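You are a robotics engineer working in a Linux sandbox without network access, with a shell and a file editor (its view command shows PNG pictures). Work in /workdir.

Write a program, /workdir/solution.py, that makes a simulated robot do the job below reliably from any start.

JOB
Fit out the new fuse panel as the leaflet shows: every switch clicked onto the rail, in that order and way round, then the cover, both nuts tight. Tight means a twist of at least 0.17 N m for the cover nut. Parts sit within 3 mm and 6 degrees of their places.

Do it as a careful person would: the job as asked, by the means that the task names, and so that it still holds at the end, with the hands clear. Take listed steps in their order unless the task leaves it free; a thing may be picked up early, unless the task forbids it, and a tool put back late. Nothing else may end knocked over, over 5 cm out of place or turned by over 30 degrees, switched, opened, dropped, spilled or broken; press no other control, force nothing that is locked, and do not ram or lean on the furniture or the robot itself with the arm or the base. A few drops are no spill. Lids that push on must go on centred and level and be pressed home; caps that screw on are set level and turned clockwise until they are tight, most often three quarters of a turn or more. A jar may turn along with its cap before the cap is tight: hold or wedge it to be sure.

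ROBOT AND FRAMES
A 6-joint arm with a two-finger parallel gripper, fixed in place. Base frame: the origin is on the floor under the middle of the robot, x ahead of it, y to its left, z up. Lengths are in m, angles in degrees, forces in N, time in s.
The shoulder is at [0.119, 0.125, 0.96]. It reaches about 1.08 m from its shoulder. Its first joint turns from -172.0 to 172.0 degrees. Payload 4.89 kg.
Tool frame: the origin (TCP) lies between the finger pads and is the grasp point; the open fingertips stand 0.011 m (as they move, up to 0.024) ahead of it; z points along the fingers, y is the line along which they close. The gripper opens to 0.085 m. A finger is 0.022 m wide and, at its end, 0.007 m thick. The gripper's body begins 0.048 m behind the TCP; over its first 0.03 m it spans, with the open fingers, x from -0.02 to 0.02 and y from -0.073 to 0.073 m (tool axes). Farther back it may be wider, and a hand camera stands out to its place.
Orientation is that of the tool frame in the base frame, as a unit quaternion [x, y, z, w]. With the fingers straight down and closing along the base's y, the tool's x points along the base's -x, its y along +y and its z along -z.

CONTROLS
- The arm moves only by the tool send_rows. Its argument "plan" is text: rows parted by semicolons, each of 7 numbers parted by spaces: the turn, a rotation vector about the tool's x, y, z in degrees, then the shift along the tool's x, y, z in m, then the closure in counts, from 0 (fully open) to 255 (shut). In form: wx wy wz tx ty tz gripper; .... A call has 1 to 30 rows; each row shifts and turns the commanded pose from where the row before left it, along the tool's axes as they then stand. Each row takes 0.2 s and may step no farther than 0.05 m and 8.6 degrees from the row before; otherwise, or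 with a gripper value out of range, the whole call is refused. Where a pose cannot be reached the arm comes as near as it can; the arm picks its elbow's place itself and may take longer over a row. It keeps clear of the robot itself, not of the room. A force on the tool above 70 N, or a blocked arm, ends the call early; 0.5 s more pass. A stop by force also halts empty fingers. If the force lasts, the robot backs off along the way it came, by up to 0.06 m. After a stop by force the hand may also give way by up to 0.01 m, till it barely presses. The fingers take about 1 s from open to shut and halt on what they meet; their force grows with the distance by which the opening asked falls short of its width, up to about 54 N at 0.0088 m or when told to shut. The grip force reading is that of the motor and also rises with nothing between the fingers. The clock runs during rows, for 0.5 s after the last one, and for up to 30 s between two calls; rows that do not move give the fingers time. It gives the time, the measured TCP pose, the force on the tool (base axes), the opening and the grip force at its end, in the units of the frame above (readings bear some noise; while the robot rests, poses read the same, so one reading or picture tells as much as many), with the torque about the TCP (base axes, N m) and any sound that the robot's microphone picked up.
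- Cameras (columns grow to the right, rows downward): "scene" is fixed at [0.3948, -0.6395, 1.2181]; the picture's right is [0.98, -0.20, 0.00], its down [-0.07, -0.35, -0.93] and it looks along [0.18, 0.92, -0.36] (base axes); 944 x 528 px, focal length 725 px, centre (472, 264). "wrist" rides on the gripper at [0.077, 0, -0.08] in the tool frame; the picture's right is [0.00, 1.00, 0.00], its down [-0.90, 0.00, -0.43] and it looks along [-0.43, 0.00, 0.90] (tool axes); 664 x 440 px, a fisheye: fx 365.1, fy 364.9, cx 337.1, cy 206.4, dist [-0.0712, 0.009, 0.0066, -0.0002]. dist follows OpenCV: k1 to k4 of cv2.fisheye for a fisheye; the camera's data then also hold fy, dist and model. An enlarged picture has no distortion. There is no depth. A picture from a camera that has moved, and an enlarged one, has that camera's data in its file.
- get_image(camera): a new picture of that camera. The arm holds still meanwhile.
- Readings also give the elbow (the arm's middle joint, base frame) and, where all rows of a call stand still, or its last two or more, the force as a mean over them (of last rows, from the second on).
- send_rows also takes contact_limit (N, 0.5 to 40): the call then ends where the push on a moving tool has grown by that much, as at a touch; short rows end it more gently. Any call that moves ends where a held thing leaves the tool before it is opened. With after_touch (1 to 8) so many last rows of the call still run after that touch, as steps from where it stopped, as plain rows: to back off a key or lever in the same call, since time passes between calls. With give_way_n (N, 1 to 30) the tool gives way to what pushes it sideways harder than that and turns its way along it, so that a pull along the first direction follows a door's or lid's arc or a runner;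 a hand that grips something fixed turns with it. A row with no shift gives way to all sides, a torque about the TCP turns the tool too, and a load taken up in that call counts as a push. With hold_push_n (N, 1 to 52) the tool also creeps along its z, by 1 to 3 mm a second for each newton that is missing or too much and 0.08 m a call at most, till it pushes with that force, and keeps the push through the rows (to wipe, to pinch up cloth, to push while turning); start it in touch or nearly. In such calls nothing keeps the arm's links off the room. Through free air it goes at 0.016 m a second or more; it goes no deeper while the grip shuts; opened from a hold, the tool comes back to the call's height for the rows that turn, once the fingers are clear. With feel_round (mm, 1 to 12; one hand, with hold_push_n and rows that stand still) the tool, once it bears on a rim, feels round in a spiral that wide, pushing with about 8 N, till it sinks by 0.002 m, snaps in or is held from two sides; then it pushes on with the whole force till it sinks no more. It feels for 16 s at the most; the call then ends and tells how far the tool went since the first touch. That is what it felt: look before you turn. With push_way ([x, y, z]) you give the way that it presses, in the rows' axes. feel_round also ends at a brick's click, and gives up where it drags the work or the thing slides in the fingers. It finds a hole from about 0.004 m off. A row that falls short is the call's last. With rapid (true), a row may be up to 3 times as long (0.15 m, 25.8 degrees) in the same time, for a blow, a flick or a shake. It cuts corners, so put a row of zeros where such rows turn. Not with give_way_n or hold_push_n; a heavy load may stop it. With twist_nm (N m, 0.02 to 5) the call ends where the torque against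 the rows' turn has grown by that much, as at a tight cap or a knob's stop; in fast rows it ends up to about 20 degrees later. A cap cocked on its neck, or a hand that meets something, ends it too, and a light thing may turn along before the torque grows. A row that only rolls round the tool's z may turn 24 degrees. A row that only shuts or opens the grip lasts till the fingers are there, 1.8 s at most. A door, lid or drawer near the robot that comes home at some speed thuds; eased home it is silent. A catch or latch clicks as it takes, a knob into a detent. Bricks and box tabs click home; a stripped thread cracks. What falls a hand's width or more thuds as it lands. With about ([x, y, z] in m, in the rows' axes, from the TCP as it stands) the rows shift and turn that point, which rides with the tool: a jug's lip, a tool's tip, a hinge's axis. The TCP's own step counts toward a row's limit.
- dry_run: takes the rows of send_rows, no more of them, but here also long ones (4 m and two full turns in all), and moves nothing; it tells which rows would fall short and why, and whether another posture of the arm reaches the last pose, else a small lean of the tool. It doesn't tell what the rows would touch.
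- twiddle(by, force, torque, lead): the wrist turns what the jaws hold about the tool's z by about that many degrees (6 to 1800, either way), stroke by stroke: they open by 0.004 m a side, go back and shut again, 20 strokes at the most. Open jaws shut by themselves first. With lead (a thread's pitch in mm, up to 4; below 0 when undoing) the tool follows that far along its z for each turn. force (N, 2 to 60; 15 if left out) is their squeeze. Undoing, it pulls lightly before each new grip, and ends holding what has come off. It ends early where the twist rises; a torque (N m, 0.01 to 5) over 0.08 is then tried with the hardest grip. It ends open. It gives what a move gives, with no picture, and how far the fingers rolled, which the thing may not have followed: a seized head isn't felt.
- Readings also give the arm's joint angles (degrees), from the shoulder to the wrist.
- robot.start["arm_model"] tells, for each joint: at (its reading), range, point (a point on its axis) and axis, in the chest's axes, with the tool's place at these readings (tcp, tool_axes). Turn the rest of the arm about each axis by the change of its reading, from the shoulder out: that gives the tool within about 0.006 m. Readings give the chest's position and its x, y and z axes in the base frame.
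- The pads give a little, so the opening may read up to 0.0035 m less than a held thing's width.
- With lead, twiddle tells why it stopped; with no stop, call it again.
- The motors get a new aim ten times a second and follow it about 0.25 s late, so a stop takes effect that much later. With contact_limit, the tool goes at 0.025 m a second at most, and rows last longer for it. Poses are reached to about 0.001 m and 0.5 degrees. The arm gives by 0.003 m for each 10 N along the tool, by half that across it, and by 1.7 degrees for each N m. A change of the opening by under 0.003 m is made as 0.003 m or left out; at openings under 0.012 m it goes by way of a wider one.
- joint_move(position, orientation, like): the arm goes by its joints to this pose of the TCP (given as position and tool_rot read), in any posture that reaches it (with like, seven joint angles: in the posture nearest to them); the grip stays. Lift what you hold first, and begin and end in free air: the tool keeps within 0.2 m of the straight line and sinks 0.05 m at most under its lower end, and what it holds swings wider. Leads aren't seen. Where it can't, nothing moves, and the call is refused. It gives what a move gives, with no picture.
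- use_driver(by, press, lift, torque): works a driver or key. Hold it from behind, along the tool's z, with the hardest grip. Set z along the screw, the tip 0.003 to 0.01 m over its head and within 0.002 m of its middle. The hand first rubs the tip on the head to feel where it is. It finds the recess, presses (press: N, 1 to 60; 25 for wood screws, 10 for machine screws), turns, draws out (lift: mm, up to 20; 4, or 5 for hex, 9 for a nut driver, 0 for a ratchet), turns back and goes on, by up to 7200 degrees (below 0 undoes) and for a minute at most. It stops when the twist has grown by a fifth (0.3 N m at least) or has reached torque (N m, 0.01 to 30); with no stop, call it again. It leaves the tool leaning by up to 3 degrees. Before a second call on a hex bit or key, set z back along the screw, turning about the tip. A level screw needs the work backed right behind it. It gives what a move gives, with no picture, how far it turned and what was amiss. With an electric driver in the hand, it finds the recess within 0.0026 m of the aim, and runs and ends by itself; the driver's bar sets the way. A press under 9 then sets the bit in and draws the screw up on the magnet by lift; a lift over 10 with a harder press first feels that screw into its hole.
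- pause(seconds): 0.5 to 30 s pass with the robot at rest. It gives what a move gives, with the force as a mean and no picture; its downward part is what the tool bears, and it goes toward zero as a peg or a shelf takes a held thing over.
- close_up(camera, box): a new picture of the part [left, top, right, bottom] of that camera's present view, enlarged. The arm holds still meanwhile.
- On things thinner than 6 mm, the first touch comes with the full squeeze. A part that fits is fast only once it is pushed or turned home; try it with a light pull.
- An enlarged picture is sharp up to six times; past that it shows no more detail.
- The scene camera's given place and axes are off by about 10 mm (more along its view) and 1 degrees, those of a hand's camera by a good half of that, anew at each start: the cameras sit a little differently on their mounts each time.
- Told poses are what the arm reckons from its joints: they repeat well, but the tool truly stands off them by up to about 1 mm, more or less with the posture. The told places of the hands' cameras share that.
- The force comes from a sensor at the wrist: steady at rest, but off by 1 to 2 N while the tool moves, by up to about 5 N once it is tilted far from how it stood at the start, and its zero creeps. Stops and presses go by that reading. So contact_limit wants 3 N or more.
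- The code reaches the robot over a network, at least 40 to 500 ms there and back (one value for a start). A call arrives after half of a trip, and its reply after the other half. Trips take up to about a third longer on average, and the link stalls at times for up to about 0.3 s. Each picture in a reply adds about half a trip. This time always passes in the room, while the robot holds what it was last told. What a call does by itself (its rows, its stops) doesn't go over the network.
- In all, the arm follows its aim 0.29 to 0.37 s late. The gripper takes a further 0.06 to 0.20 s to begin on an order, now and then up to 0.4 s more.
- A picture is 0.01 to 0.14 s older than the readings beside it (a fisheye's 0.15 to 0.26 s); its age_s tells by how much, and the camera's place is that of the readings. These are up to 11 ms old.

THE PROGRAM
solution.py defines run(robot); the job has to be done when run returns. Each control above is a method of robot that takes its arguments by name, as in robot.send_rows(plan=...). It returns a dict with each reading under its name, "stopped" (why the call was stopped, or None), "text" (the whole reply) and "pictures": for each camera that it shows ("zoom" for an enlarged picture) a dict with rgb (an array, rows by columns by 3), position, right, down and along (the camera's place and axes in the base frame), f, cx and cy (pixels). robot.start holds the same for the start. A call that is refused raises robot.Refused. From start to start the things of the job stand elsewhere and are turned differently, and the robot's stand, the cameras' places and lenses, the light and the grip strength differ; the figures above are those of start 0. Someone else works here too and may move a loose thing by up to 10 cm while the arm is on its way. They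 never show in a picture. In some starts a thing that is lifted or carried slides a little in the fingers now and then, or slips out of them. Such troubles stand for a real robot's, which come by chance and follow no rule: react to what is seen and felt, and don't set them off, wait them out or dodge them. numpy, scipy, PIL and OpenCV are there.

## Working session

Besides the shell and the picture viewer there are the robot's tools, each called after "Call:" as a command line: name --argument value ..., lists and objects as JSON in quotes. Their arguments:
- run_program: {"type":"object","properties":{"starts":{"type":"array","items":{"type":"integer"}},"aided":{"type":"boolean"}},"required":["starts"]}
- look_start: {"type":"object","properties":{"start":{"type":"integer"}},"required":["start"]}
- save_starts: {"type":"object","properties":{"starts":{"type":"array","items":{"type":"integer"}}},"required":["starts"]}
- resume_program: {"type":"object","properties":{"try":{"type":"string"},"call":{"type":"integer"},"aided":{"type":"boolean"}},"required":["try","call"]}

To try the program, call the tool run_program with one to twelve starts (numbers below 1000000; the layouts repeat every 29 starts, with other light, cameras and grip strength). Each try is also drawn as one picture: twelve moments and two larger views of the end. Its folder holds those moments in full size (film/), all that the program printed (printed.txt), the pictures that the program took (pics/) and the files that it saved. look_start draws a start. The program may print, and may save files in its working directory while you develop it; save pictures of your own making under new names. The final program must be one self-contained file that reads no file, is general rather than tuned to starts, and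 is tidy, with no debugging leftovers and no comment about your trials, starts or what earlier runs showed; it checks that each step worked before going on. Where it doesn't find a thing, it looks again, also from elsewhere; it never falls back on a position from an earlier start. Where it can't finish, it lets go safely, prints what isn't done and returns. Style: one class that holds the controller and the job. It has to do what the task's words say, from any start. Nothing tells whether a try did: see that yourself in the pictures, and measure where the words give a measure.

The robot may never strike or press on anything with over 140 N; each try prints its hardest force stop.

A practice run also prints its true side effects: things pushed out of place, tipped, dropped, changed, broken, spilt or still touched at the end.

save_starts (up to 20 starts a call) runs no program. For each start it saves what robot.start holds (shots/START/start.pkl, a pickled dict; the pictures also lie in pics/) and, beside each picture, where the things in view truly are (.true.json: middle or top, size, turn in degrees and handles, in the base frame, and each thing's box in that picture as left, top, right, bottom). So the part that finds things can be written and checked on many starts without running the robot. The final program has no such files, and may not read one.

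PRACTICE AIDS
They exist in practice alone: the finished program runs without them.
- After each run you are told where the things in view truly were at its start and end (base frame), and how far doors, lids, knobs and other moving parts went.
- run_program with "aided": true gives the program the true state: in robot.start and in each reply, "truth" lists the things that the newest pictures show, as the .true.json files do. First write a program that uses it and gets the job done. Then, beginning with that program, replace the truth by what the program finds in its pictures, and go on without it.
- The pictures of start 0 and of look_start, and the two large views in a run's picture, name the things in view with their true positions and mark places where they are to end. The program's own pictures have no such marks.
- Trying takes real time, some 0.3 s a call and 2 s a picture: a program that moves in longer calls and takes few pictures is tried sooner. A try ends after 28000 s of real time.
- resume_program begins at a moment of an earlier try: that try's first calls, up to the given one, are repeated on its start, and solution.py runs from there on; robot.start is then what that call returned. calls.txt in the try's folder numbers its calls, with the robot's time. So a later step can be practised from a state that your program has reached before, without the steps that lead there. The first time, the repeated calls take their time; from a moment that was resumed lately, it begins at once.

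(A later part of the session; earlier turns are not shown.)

Call:
run_program --starts '[84,85,86,87,88,89]'

```text
start 84: the program ran to its end; ended at 1530 s after 810 calls; force stops 0; side effects: none; picture: runs/044_start84/film.png
truly, at the start (base frame, m): fuse panel cover middle [0.487, 0.265, 0.749], turned -43.0 degrees; main switch middle [0.877, 0.02, 0.758], turned -3.0 degrees; earth trip switch middle [0.494, 0.632, 0.758], turned -84.0 degrees; grey breaker middle [0.349, 0.528, 0.779], turned -26.0 degrees; grey breaker middle [0.964, 0.229, 0.779], turned -39.0 degrees; blue breaker middle [0.64, 0.106, 0.779], turned -35.0 degrees; blue breaker middle [0.415, 0.718, 0.779], turned -42.0 degrees; orange breaker middle [0.688, 0.073, 0.779], turned -66.0 degrees; green breaker middle [0.398, 0.487, 0.779], turned -39.0 degrees; yellow breaker middle [0.338, 0.635, 0.779], turned -28.0 degrees; green breaker middle [0.725, 0.212, 0.779], turned -38.0 degrees; cover nut middle [0.233, 0.627, 0.747], turned 78.0 degrees; cover nut middle [0.779, 0.158, 0.747], turned 146.0 degrees
truly, at the end (base frame, m): fuse panel cover middle [0.616, 0.403, 0.815], turned -45.0 degrees; main switch middle [0.551, 0.467, 0.796], turned -45.0 degrees; earth trip switch middle [0.577, 0.442, 0.796], turned -45.0 degrees; grey breaker middle [0.596, 0.422, 0.796], turned -45.0 degrees; grey breaker middle [0.609, 0.409, 0.796], turned -45.0 degrees; blue breaker middle [0.622, 0.397, 0.796], turned -45.0 degrees; blue breaker middle [0.634, 0.384, 0.796], turned -45.0 degrees; orange breaker middle [0.647, 0.371, 0.796], turned -45.0 degrees; green breaker middle [0.686, 0.332, 0.796], turned -45.0 degrees; yellow breaker middle [0.673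, 0.345, 0.796], turned -45.0 degrees; green breaker middle [0.66, 0.358, 0.796], turned -45.0 degrees; cover nut middle [0.52, 0.499, 0.816], turned -36.0 degrees; cover nut middle [0.711, 0.308, 0.816], turned 3.0 degrees; fuse panel leaflet middle [0.759, 0.646, 0.873], turned -43.0 degrees
switch 1 (red): the red part is not where it was
switch 1 (red): the red part slipped out of the fingers
switch 4 (grey): the grey part slipped out of the fingers
The panel is fitted out.

start 85: the program ran to its end; ended at 1190 s after 664 calls; force stops 0; side effects: none; picture: runs/044_start85/film.png
truly, at the start (base frame, m): fuse panel cover middle [0.604, 0.311, 0.749], turned -47.0 degrees; main switch middle [0.958, 0.414, 0.758], turned -172.0 degrees; earth trip switch middle [0.314, 0.694, 0.758], turned 150.0 degrees; grey breaker middle [0.455, 0.605, 0.779], turned -29.0 degrees; grey breaker middle [1.01, 0.213, 0.779], turned -70.0 degrees; blue breaker middle [0.717, 0.123, 0.779], turned -54.0 degrees; blue breaker middle [0.544, 0.602, 0.779], turned -58.0 degrees; orange breaker middle [0.867, 0.112, 0.779], turned -25.0 degrees; green breaker middle [0.488, 0.465, 0.779], turned -46.0 degrees; yellow breaker middle [0.366, 0.479, 0.779], turned -29.0 degrees; green breaker middle [0.885, 0.261, 0.779], turned -28.0 degrees; cover nut middle [0.416, 0.418, 0.747], turned 49.0 degrees; cover nut middle [0.952, 0.254, 0.747], turned -41.0 degrees
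truly, at the end (base frame, m): fuse panel cover middle [0.721, 0.438, 0.815], turned -45.0 degrees; main switch middle [0.657, 0.503, 0.796], turned -45.0 degrees; earth trip switch middle [0.683, 0.477, 0.796], turned -45.0 degrees; grey breaker middle [0.702, 0.458, 0.796], turned -45.0 degrees; grey breaker middle [0.715, 0.445, 0.796], turned -45.0 degrees; blue breaker middle [0.728, 0.432, 0.796], turned -45.0 degrees; blue breaker middle [0.741, 0.419, 0.796], turned -45.0 degrees; orange breaker middle [0.753, 0.406, 0.796], turned -45.0 degrees; green breaker middle [0.766, 0.393, 0.796], turned -45.0 degrees; yellow breaker middle [0.779, 0.38, 0.796], turned -45.0 degrees; green breaker middle [0.792, 0.368, 0.796], turned -45.0 degrees; cover nut middle [0.626, 0.534, 0.816], turned -73.0 degrees; cover nut middle [0.817, 0.343, 0.816], turned 173.0 degrees; fuse panel leaflet middle [0.788, 0.658, 0.873], turned -42.0 degrees
The panel is fitted out.

start 86: the program ran to its end; ended at 1239 s after 635 calls; force stops 0; side effects: none; picture: runs/044_start86/film.png
truly, at the start (base frame, m): fuse panel cover middle [0.512, 0.24, 0.749], turned -44.0 degrees; main switch middle [0.856, 0.265, 0.758], turned 98.0 degrees; earth trip switch middle [0.489, 0.585, 0.758], turned -94.0 degrees; grey breaker middle [0.374, 0.518, 0.779], turned -63.0 degrees; grey breaker middle [0.885, 0.086, 0.779], turned -55.0 degrees; blue breaker middle [0.681, 0.066, 0.779], turned -30.0 degrees; blue breaker middle [0.391, 0.624, 0.779], turned -36.0 degrees; orange breaker middle [0.782, 0.075, 0.779], turned -61.0 degrees; green breaker middle [0.357, 0.396, 0.779], turned -47.0 degrees; yellow breaker middle [0.305, 0.428, 0.779], turned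 -58.0 degrees; green breaker middle [0.741, 0.16, 0.779], turned -55.0 degrees; cover nut middle [0.312, 0.63, 0.747], turned 61.0 degrees; cover nut middle [0.875, -0.023, 0.747], turned -9.0 degrees
truly, at the end (base frame, m): fuse panel cover middle [0.65, 0.368, 0.815], turned -45.0 degrees; main switch middle [0.586, 0.432, 0.796], turned -45.0 degrees; earth trip switch middle [0.612, 0.406, 0.796], turned -45.0 degrees; grey breaker middle [0.631, 0.387, 0.796], turned -45.0 degrees; grey breaker middle [0.644, 0.374, 0.796], turned -45.0 degrees; blue breaker middle [0.67, 0.348, 0.796], turned -45.0 degrees; blue breaker middle [0.657, 0.361, 0.796], turned -45.0 degrees; orange breaker middle [0.683, 0.336, 0.796], turned -45.0 degrees; green breaker middle [0.696, 0.323, 0.796], turned -45.0 degrees; yellow breaker middle [0.708, 0.31, 0.796], turned -45.0 degrees; green breaker middle [0.721, 0.297, 0.796], turned -45.0 degrees; cover nut middle [0.555, 0.463, 0.816], turned -66.0 degrees; cover nut middle [0.746, 0.272, 0.816], turned -164.0 degrees; fuse panel leaflet middle [0.846, 0.555, 0.873], turned -49.0 degrees
The panel is fitted out.

start 87: the program ran to its end; ended at 1659 s after 840 calls; force stops 0; side effects: none; picture: runs/044_start87/film.png
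truly, at the start (base frame, m): fuse panel cover middle [0.479, 0.211, 0.749], turned -48.0 degrees; main switch middle [0.81, -0.049, 0.758], turned -176.0 degrees; earth trip switch middle [0.199, 0.432, 0.758], turned 38.0 degrees; grey breaker middle [0.367, 0.472, 0.779], turned -29.0 degrees; grey breaker middle [0.949, 0.152, 0.779], turned -56.0 degrees; blue breaker middle [0.676, 0.052, 0.779], turned -69.0 degrees; blue breaker middle [0.529, 0.571, 0.779], turned -44.0 degrees; orange breaker middle [0.753, 0.127, 0.779], turned -23.0 degrees; green breaker middle [0.306, 0.39, 0.779], turned -75.0 degrees; yellow breaker middle [0.29, 0.525, 0.779], turned -46.0 degrees; green breaker middle [0.814, 0.074, 0.779], turned -46.0 degrees; cover nut middle [0.445, 0.699, 0.747], turned -111.0 degrees; cover nut middle [0.904, 0.085, 0.747], turned 99.0 degrees
truly, at the end (base frame, m): fuse panel cover middle [0.615, 0.332, 0.815], turned -45.0 degrees; main switch middle [0.551, 0.397, 0.796], turned -45.0 degrees; earth trip switch middle [0.577, 0.371, 0.796], turned -45.0 degrees; grey breaker middle [0.596, 0.352, 0.796], turned -45.0 degrees; grey breaker middle [0.609, 0.339, 0.796], turned -46.0 degrees; blue breaker middle [0.622, 0.326, 0.796], turned -45.0 degrees; blue breaker middle [0.634, 0.313, 0.796], turned -45.0 degrees; orange breaker middle [0.647, 0.3, 0.796], turned -45.0 degrees; green breaker middle [0.686, 0.262, 0.796], turned -45.0 degrees; yellow breaker middle [0.673, 0.274, 0.796], turned -45.0 degrees; green breaker middle [0.66, 0.287, 0.796], turned -45.0 degrees; cover nut middle [0.711, 0.237, 0.816], turned 95.0 degrees; cover nut middle [0.52, 0.428, 0.816], turned -29.0 degrees; fuse panel leaflet middle [0.853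, 0.453, 0.873], turned -61.0 degrees
switch 1 (red): the red part slipped out of the fingers
switch 2 (black): the black part slipped out of the fingers
switch 10 (green): the green part slipped out of the fingers
The panel is fitted out.

start 88: the program ran to its end; ended at 1128 s after 634 calls; force stops 0; side effects: none; picture: runs/044_start88/film.png
truly, at the start (base frame, m): fuse panel cover middle [0.511, 0.256, 0.749], turned -45.0 degrees; main switch middle [0.867, 0.237, 0.779], turned -27.0 degrees; earth trip switch middle [0.591, 0.629, 0.758], turned 66.0 degrees; grey breaker middle [0.319, 0.459, 0.779], turned -33.0 degrees; grey breaker middle [0.829, 0.017, 0.779], turned -70.0 degrees; blue breaker middle [0.713, 0.161, 0.779], turned -78.0 degrees; blue breaker middle [0.383, 0.611, 0.779], turned -56.0 degrees; orange breaker middle [0.781, 0.107, 0.779], turned -33.0 degrees; green breaker middle [0.432, 0.568, 0.779], turned -43.0 degrees; yellow breaker middle [0.478, 0.529, 0.779], turned -46.0 degrees; green breaker middle [0.896, 0.165, 0.779], turned -72.0 degrees; cover nut middle [0.248, 0.494, 0.747], turned 18.0 degrees; cover nut middle [0.988, 0.085, 0.747], turned 83.0 degrees
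truly, at the end (base frame, m): fuse panel cover middle [0.651, 0.367, 0.815], turned -45.0 degrees; main switch middle [0.586, 0.432, 0.796], turned -45.0 degrees; earth trip switch middle [0.612, 0.406, 0.796], turned -45.0 degrees; grey breaker middle [0.631, 0.387, 0.796], turned -45.0 degrees; grey breaker middle [0.644, 0.374, 0.796], turned -45.0 degrees; blue breaker middle [0.67, 0.348, 0.796], turned -46.0 degrees; blue breaker middle [0.657, 0.361, 0.796], turned -45.0 degrees; orange breaker middle [0.683, 0.336, 0.796], turned -45.0 degrees; green breaker middle [0.696, 0.323, 0.796], turned -45.0 degrees; yellow breaker middle [0.708, 0.31, 0.796], turned -45.0 degrees; green breaker middle [0.721, 0.297, 0.796], turned -45.0 degrees; cover nut middle [0.555, 0.463, 0.816], turned -102.0 degrees; cover nut middle [0.746, 0.272, 0.816], turned -70.0 degrees; fuse panel leaflet middle [0.932, 0.453, 0.873], turned -54.0 degrees
The panel is fitted out.

start 89: the program ran to its end; ended at 1144 s after 636 calls; force stops 0; side effects: none; picture: runs/044_start89/film.png
truly, at the start (base frame, m): fuse panel cover middle [0.547, 0.071, 0.749], turned -37.0 degrees; main switch middle [0.908, 0.14, 0.758], turned -142.0 degrees; earth trip switch middle [0.57, 0.476, 0.758], turned -140.0 degrees; grey breaker middle [0.411, 0.391, 0.779], turned -82.0 degrees; grey breaker middle [1.007, 0.025, 0.779], turned -19.0 degrees; blue breaker middle [0.718, -0.038, 0.779], turned -61.0 degrees; blue breaker middle [0.464, 0.568, 0.779], turned -64.0 degrees; orange breaker middle [0.783, -0.07, 0.779], turned -43.0 degrees; green breaker middle [0.351, 0.285, 0.779], turned -70.0 degrees; yellow breaker middle [0.314, 0.426, 0.779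], turned -84.0 degrees; green breaker middle [0.88, 0.027, 0.779], turned -68.0 degrees; cover nut middle [0.513, 0.413, 0.747], turned -2.0 degrees; cover nut middle [0.919, -0.084, 0.747], turned -97.0 degrees
truly, at the end (base frame, m): fuse panel cover middle [0.651, 0.227, 0.815], turned -45.0 degrees; main switch middle [0.586, 0.291, 0.796], turned -45.0 degrees; earth trip switch middle [0.612, 0.265, 0.796], turned -45.0 degrees; grey breaker middle [0.631, 0.246, 0.796], turned -45.0 degrees; grey breaker middle [0.644, 0.233, 0.796], turned -45.0 degrees; blue breaker middle [0.657, 0.22, 0.796], turned -45.0 degrees; blue breaker middle [0.67, 0.207, 0.796], turned -45.0 degrees; orange breaker middle [0.683, 0.194, 0.796], turned -45.0 degrees; green breaker middle [0.721, 0.155, 0.796], turned -45.0 degrees; yellow breaker middle [0.708, 0.168, 0.796], turned -45.0 degrees; green breaker middle [0.696, 0.181, 0.796], turned -45.0 degrees; cover nut middle [0.746, 0.131, 0.816], turned -169.0 degrees; cover nut middle [0.555, 0.322, 0.816], turned 133.0 degrees; fuse panel leaflet middle [0.804, 0.476, 0.873], turned -48.0 degrees
The panel is fitted out.
```

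Call:
run_program --starts '[90,91,92,93,94,95]'

```text
start 90: the program ran to its end; ended at 1210 s after 682 calls; force stops 0; side effects: none; picture: runs/045_start90/film.png
truly, at the start (base frame, m): fuse panel cover middle [0.512, 0.243, 0.749], turned -44.0 degrees; main switch middle [0.775, 0.194, 0.758], turned 144.0 degrees; earth trip switch middle [0.343, 0.665, 0.758], turned 160.0 degrees; grey breaker middle [0.333, 0.462, 0.779], turned -21.0 degrees; grey breaker middle [0.894, 0.096, 0.779], turned -13.0 degrees; blue breaker middle [0.672, 0.121, 0.779], turned -56.0 degrees; blue breaker middle [0.485, 0.646, 0.779], turned -80.0 degrees; orange breaker middle [0.739, 0.074, 0.779], turned -46.0 degrees; green breaker middle [0.412, 0.452, 0.779], turned -41.0 degrees; yellow breaker middle [0.398, 0.586, 0.779], turned -19.0 degrees; green breaker middle [0.901, 0.189, 0.779], turned -35.0 degrees; cover nut middle [0.296, 0.369, 0.747], turned -67.0 degrees; cover nut middle [0.872, 0.263, 0.747], turned 69.0 degrees
truly, at the end (base frame, m): fuse panel cover middle [0.65, 0.369, 0.815], turned -45.0 degrees; main switch middle [0.586, 0.432, 0.796], turned -45.0 degrees; earth trip switch middle [0.612, 0.406, 0.796], turned -45.0 degrees; grey breaker middle [0.644, 0.374, 0.796], turned -45.0 degrees; grey breaker middle [0.631, 0.387, 0.796], turned -45.0 degrees; blue breaker middle [0.657, 0.361, 0.796], turned -45.0 degrees; blue breaker middle [0.67, 0.348, 0.796], turned -45.0 degrees; orange breaker middle [0.683, 0.336, 0.796], turned -45.0 degrees; green breaker middle [0.696, 0.323, 0.796], turned -45.0 degrees; yellow breaker middle [0.708, 0.31, 0.796], turned -45.0 degrees; green breaker middle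 [0.721, 0.297, 0.796], turned -45.0 degrees; cover nut middle [0.746, 0.272, 0.816], turned -152.0 degrees; cover nut middle [0.555, 0.463, 0.816], turned -55.0 degrees; fuse panel leaflet middle [0.861, 0.543, 0.873], turned -31.0 degrees
starting the left nut: the nut part slipped out of the fingers
The panel is fitted out.

start 91: the program ran to its end; ended at 1250 s after 636 calls; force stops 0; side effects: none; picture: runs/045_start91/film.png
truly, at the start (base frame, m): fuse panel cover middle [0.495, 0.192, 0.749], turned -42.0 degrees; main switch middle [1.027, 0.092, 0.758], turned 98.0 degrees; earth trip switch middle [0.446, 0.529, 0.758], turned 25.0 degrees; grey breaker middle [0.334, 0.47, 0.779], turned -74.0 degrees; grey breaker middle [0.846, 0.029, 0.779], turned -71.0 degrees; blue breaker middle [0.646, 0.043, 0.779], turned -44.0 degrees; blue breaker middle [0.332, 0.604, 0.779], turned -22.0 degrees; orange breaker middle [0.735, 0.069, 0.779], turned -53.0 degrees; green breaker middle [0.381, 0.371, 0.779], turned -29.0 degrees; yellow breaker middle [0.251, 0.491, 0.779], turned -56.0 degrees; green breaker middle [0.816, 0.215, 0.779], turned -63.0 degrees; cover nut middle [0.291, 0.331, 0.747], turned -140.0 degrees; cover nut middle [0.645, -0.042, 0.747], turned 74.0 degrees
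truly, at the end (base frame, m): fuse panel cover middle [0.615, 0.333, 0.815], turned -45.0 degrees; main switch middle [0.551, 0.397, 0.796], turned -45.0 degrees; earth trip switch middle [0.577, 0.371, 0.796], turned -45.0 degrees; grey breaker middle [0.596, 0.352, 0.796], turned -45.0 degrees; grey breaker middle [0.609, 0.339, 0.796], turned -45.0 degrees; blue breaker middle [0.622, 0.326, 0.796], turned -46.0 degrees; blue breaker middle [0.634, 0.313, 0.796], turned -45.0 degrees; orange breaker middle [0.647, 0.3, 0.796], turned -45.0 degrees; green breaker middle [0.66, 0.287, 0.796], turned -45.0 degrees; yellow breaker middle [0.673, 0.274, 0.796], turned -45.0 degrees; green breaker middle [0.686, 0.262, 0.796], turned -45.0 degrees; cover nut middle [0.711, 0.237, 0.816], turned 67.0 degrees; cover nut middle [0.52, 0.428, 0.816], turned -47.0 degrees; fuse panel leaflet middle [0.839, 0.441, 0.873], turned -50.0 degrees
The panel is fitted out.

start 92: the program ran to its end; ended at 1380 s after 670 calls; force stops 0; side effects: none; picture: runs/045_start92/film.png
truly, at the start (base frame, m): fuse panel cover middle [0.502, 0.303, 0.749], turned -42.0 degrees; main switch middle [0.746, 0.034, 0.758], turned -71.0 degrees; earth trip switch middle [0.673, 0.581, 0.779], turned -128.0 degrees; grey breaker middle [0.382, 0.498, 0.779], turned -43.0 degrees; grey breaker middle [0.927, 0.239, 0.779], turned -51.0 degrees; blue breaker middle [0.705, 0.222, 0.779], turned -36.0 degrees; blue breaker middle [0.47, 0.801, 0.779], turned -72.0 degrees; orange breaker middle [0.692, 0.119, 0.779], turned -51.0 degrees; green breaker middle [0.363, 0.578, 0.779], turned -27.0 degrees; yellow breaker middle [0.324, 0.671, 0.779], turned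 -15.0 degrees; green breaker middle [0.835, 0.297, 0.779], turned -63.0 degrees; cover nut middle [0.181, 0.57, 0.747], turned -76.0 degrees; cover nut middle [0.86, 0.137, 0.747], turned -98.0 degrees
truly, at the end (base frame, m): fuse panel cover middle [0.615, 0.474, 0.815], turned -45.0 degrees; main switch middle [0.551, 0.538, 0.796], turned -45.0 degrees; earth trip switch middle [0.577, 0.512, 0.796], turned -45.0 degrees; grey breaker middle [0.596, 0.493, 0.796], turned -45.0 degrees; grey breaker middle [0.609, 0.48, 0.796], turned -45.0 degrees; blue breaker middle [0.622, 0.467, 0.796], turned -45.0 degrees; blue breaker middle [0.634, 0.454, 0.796], turned -45.0 degrees; orange breaker middle [0.647, 0.442, 0.796], turned -45.0 degrees; green breaker middle [0.686, 0.403, 0.796], turned -45.0 degrees; yellow breaker middle [0.673, 0.416, 0.796], turned -45.0 degrees; green breaker middle [0.66, 0.429, 0.796], turned -45.0 degrees; cover nut middle [0.711, 0.378, 0.816], turned 116.0 degrees; cover nut middle [0.52, 0.569, 0.816], turned 152.0 degrees; fuse panel leaflet middle [0.852, 0.617, 0.873], turned -41.0 degrees
The panel is fitted out.

start 93: the program ran to its end; ended at 1090 s after 595 calls; force stops 0; side effects: none; picture: runs/045_start93/film.png
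truly, at the start (base frame, m): fuse panel cover middle [0.474, 0.218, 0.749], turned -50.0 degrees; main switch middle [0.753, 0.2, 0.779], turned -41.0 degrees; earth trip switch middle [0.265, 0.691, 0.758], turned -48.0 degrees; grey breaker middle [0.328, 0.554, 0.779], turned -44.0 degrees; grey breaker middle [0.872, 0.104, 0.779], turned -16.0 degrees; blue breaker middle [0.613, 0.086, 0.779], turned -41.0 degrees; blue breaker middle [0.393, 0.632, 0.779], turned -13.0 degrees; orange breaker middle [0.671, 0.064, 0.779], turned -60.0 degrees; green breaker middle [0.353, 0.491, 0.779], turned -73.0 degrees; yellow breaker middle [0.262, 0.366, 0.779], turned -58.0 degrees; green breaker middle [0.846, 0.163, 0.779], turned -51.0 degrees; cover nut middle [0.264, 0.475, 0.747], turned 86.0 degrees; cover nut middle [0.771, 0.082, 0.747], turned -103.0 degrees
truly, at the end (base frame, m): fuse panel cover middle [0.58, 0.368, 0.815], turned -45.0 degrees; main switch middle [0.515, 0.432, 0.796], turned -45.0 degrees; earth trip switch middle [0.541, 0.406, 0.796], turned -45.0 degrees; grey breaker middle [0.561, 0.387, 0.796], turned -45.0 degrees; grey breaker middle [0.573, 0.374, 0.796], turned -45.0 degrees; blue breaker middle [0.586, 0.361, 0.796], turned -45.0 degrees; blue breaker middle [0.599, 0.348, 0.796], turned -45.0 degrees; orange breaker middle [0.612, 0.336, 0.796], turned -45.0 degrees; green breaker middle [0.625, 0.323, 0.796], turned -45.0 degrees; yellow breaker middle [0.638, 0.31, 0.796], turned -45.0 degrees; green breaker middle [0.651, 0.297, 0.796], turned -45.0 degrees; cover nut middle [0.484, 0.463, 0.816], turned -32.0 degrees; cover nut middle [0.675, 0.272, 0.816], turned 100.0 degrees; fuse panel leaflet middle [0.822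, 0.458, 0.873], turned -52.0 degrees
The panel is fitted out.

start 94: the program ran to its end; ended at 1312 s after 727 calls; force stops 0; side effects: none; picture: runs/045_start94/film.png
truly, at the start (base frame, m): fuse panel cover middle [0.502, 0.252, 0.749], turned 138.0 degrees; main switch middle [0.971, 0.112, 0.758], turned 81.0 degrees; earth trip switch middle [0.496, 0.727, 0.758], turned -161.0 degrees; grey breaker middle [0.405, 0.592, 0.779], turned -21.0 degrees; grey breaker middle [0.817, 0.12, 0.779], turned -32.0 degrees; blue breaker middle [0.677, 0.144, 0.779], turned -37.0 degrees; blue breaker middle [0.378, 0.68, 0.779], turned -27.0 degrees; orange breaker middle [0.674, 0.079, 0.779], turned -46.0 degrees; green breaker middle [0.312, 0.395, 0.779], turned -30.0 degrees; yellow breaker middle [0.267, 0.564, 0.779], turned -16.0 degrees; green breaker middle [0.821, 0.255, 0.779], turned -26.0 degrees; cover nut middle [0.234, 0.68, 0.747], turned 141.0 degrees; cover nut middle [0.736, 0.129, 0.747], turned -94.0 degrees
truly, at the end (base frame, m): fuse panel cover middle [0.616, 0.403, 0.815], turned -45.0 degrees; main switch middle [0.551, 0.467, 0.796], turned -45.0 degrees; earth trip switch middle [0.577, 0.442, 0.796], turned -45.0 degrees; grey breaker middle [0.596, 0.422, 0.796], turned -45.0 degrees; grey breaker middle [0.609, 0.409, 0.796], turned -45.0 degrees; blue breaker middle [0.634, 0.384, 0.796], turned -45.0 degrees; blue breaker middle [0.622, 0.397, 0.796], turned -45.0 degrees; orange breaker middle [0.647, 0.371, 0.796], turned -45.0 degrees; green breaker middle [0.66, 0.358, 0.796], turned -45.0 degrees; yellow breaker middle [0.673, 0.345, 0.796], turned -45.0 degrees; green breaker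 middle [0.686, 0.332, 0.796], turned -45.0 degrees; cover nut middle [0.52, 0.499, 0.816], turned 23.0 degrees; cover nut middle [0.711, 0.308, 0.816], turned 126.0 degrees; fuse panel leaflet middle [0.835, 0.54, 0.873], turned -40.0 degrees
switch 9 (yellow): the yellow part has shifted in the fingers
switch 10 (green): the green part has shifted in the fingers
The panel is fitted out.

start 95: the program ran to its end; ended at 1268 s after 663 calls; force stops 0; side effects: none; picture: runs/045_start95/film.png
truly, at the start (base frame, m): fuse panel cover middle [0.507, 0.119, 0.749], turned -46.0 degrees; main switch middle [0.84, 0.076, 0.758], turned -4.0 degrees; earth trip switch middle [0.404, 0.59, 0.758], turned -8.0 degrees; grey breaker middle [0.444, 0.4, 0.779], turned -63.0 degrees; grey breaker middle [0.958, -0.041, 0.779], turned -42.0 degrees; blue breaker middle [0.64, -0.078, 0.779], turned -46.0 degrees; blue breaker middle [0.482, 0.501, 0.779], turned -13.0 degrees; orange breaker middle [0.78, -0.078, 0.779], turned -61.0 degrees; green breaker middle [0.33, 0.244, 0.779], turned -45.0 degrees; yellow breaker middle [0.33, 0.341, 0.779], turned -39.0 degrees; green breaker middle [0.876, 0.001, 0.779], turned -66.0 degrees; cover nut middle [0.541, 0.404, 0.747], turned -127.0 degrees; cover nut middle [0.832, -0.129, 0.747], turned -156.0 degrees
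truly, at the end (base frame, m): fuse panel cover middle [0.651, 0.226, 0.815], turned -45.0 degrees; main switch middle [0.586, 0.291, 0.796], turned -45.0 degrees; earth trip switch middle [0.612, 0.265, 0.796], turned -45.0 degrees; grey breaker middle [0.631, 0.246, 0.796], turned -45.0 degrees; grey breaker middle [0.644, 0.233, 0.796], turned -45.0 degrees; blue breaker middle [0.657, 0.22, 0.796], turned -45.0 degrees; blue breaker middle [0.67, 0.207, 0.796], turned -45.0 degrees; orange breaker middle [0.683, 0.194, 0.796], turned -45.0 degrees; green breaker middle [0.696, 0.181, 0.796], turned -45.0 degrees; yellow breaker middle [0.708, 0.168, 0.796], turned -45.0 degrees; green breaker middle [0.721, 0.155, 0.796], turned -45.0 degrees; cover nut middle [0.555, 0.322, 0.816], turned 95.0 degrees; cover nut middle [0.746, 0.131, 0.816], turned 38.0 degrees; fuse panel leaflet middle [0.874, 0.391, 0.873], turned -57.0 degrees
The panel is fitted out.
```

```bash
cd /workdir; cmp solution.py runs/045_start95/solution.py && echo same_file; ls runs/045_start95; tail -12 runs/045_start95/calls.txt | cut -c1-260; echo; grep -c -i snap runs/04[45]_*/calls.txt; cat tmp/t_tight2.py; python3 tmp/t_tight2.py 41 43 | tail -40
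```

```text
same_file
calls.txt
film
film.png
pics
printed.txt
solution.py
652 1247.2 s send_rows
653 1250.4 s send_rows
654 1252.1 s send_rows
655 1254.4 s send_rows
656 1255.8 s send_rows
657 1258.6 s send_rows
658 1260.3 s send_rows
659 1261.7 s send_rows
660 1263.1 s send_rows
661 1265.2 s send_rows
662 1265.4 s close_up
663 1268.0 s send_rows

runs/044_start84/calls.txt:0
runs/044_start85/calls.txt:0
runs/044_start86/calls.txt:0
runs/044_start87/calls.txt:0
runs/044_start88/calls.txt:0
runs/044_start89/calls.txt:0
runs/045_start90/calls.txt:0
runs/045_start91/calls.txt:0
runs/045_start92/calls.txt:0
runs/045_start93/calls.txt:0
runs/045_start94/calls.txt:0
runs/045_start95/calls.txt:0
import sys,glob,re
for d in sorted(glob.glob('/workdir/runs/*')):
    n=int(d.split('/')[-1].split('_')[0])
    if not int(sys.argv[1])<=n<=int(sys.argv[-1]): continue
    L=open(d+'/log.txt').read().split('\n'); out=d.split('/')[-1]
    for i,l in enumerate(L):
        if l.startswith('TURN_TIGHT'):
            M=lambda x:float(x.rsplit('M',1)[1]); j=i+1; seq=[]
            while ' 3  [' in L[j]: seq.append(round(M(L[j])-M(L[i-2]),2)); j+=1
            out+=' | stop %.2f slow %s'%(M(L[i-4])-M(L[i-2]),seq)
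    print(out)
041_start66 | stop -0.26 slow [0.3] | stop -0.12 slow [0.22, 0.45]
041_start67 | stop -0.22 slow [0.33] | stop -0.23 slow [0.2, 0.01, 0.01, 0.22, 0.32]
041_start68 | stop -0.19 slow [0.24, 0.15, 0.25] | stop -0.24 slow [0.2, 0.3]
041_start69 | stop -0.22 slow [0.24, 0.22, 0.37] | stop -0.23 slow [0.17, 0.24, 0.2, 0.39]
041_start70 | stop -0.35 slow [0.19, 0.19, 0.2, 0.1, 0.04, 0.18, 0.28] | stop -0.25 slow [0.15, 0.25]
041_start71 | stop -0.38 slow [0.17, 0.17, 0.15, 0.06, 0.04, 0.18, 0.29] | stop -0.12 slow [0.33]
042_start72 | stop -0.19 slow [0.13, 0.1, 0.06, 0.13, 0.31] | stop -0.23 slow [0.23, 0.26]
042_start73 | stop -0.31 slow [0.28] | stop -0.24 slow [0.15, 0.25]
042_start74 | stop -0.39 slow [0.19, 0.27] | stop -0.27 slow [0.4]
042_start75 | stop -0.27 slow [0.17, 0.04, 0.08, 0.08, 0.26] | stop -0.25 slow [0.24, 0.3]
042_start76 | stop -0.31 slow [0.35] | stop -0.25 slow [0.21, 0.16, 0.22, 0.32]
042_start77 | stop -0.11 slow [0.11, 0.15, 0.19, 0.15, 0.18, 0.17, 0.09, 0.07, 0.09, 0.18, 0.29] | stop -0.32 slow [0.26]
043_start78 | stop -0.24 slow [0.22, 0.22, 0.22, 0.13, 0.03, 0.01, 0.08, 0.21, 0.26] | stop -0.32 slow [0.29]
043_start79 | stop -0.10 slow [0.12, 0.13, 0.1, 0.13, 0.07, 0.14, 0.22, 0.2, 0.28] | stop -0.21 slow [0.15, 0.14, 0.32]
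043_start80 | stop -0.24 slow [0.4] | stop -0.24 slow [0.21, 0.16, 0.22, 0.4]
043_start81 | stop -0.23 slow [0.24, 0.06, 0.11, 0.12, 0.2, 0.25] | stop -0.21 slow [0.28]
043_start82 | stop -0.27 slow [0.13, 0.15, 0.02, 0.01, 0.13, 0.19, 0.26] | stop -0.20 slow [0.19, 0.17, 0.19, 0.09, -0.04, 0.21, 0.27]
043_start83 | stop -0.24 slow [0.05, 0.03, -0.03, 0.16, 0.2, 0.32] | stop -0.24 slow [0.17, 0.22, 0.3]
```

View /workdir/runs/045_start94/film.png

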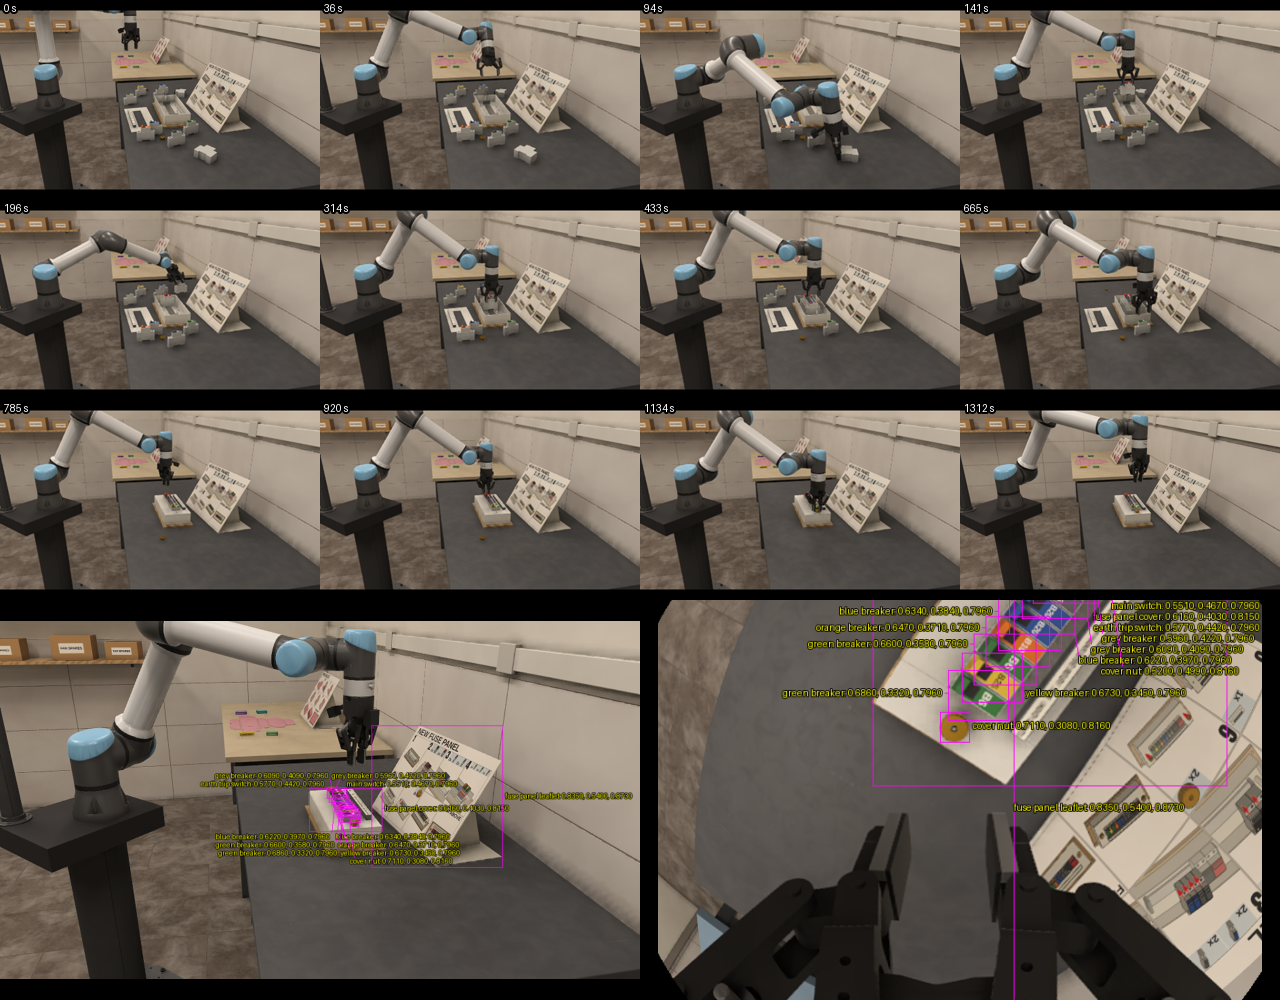

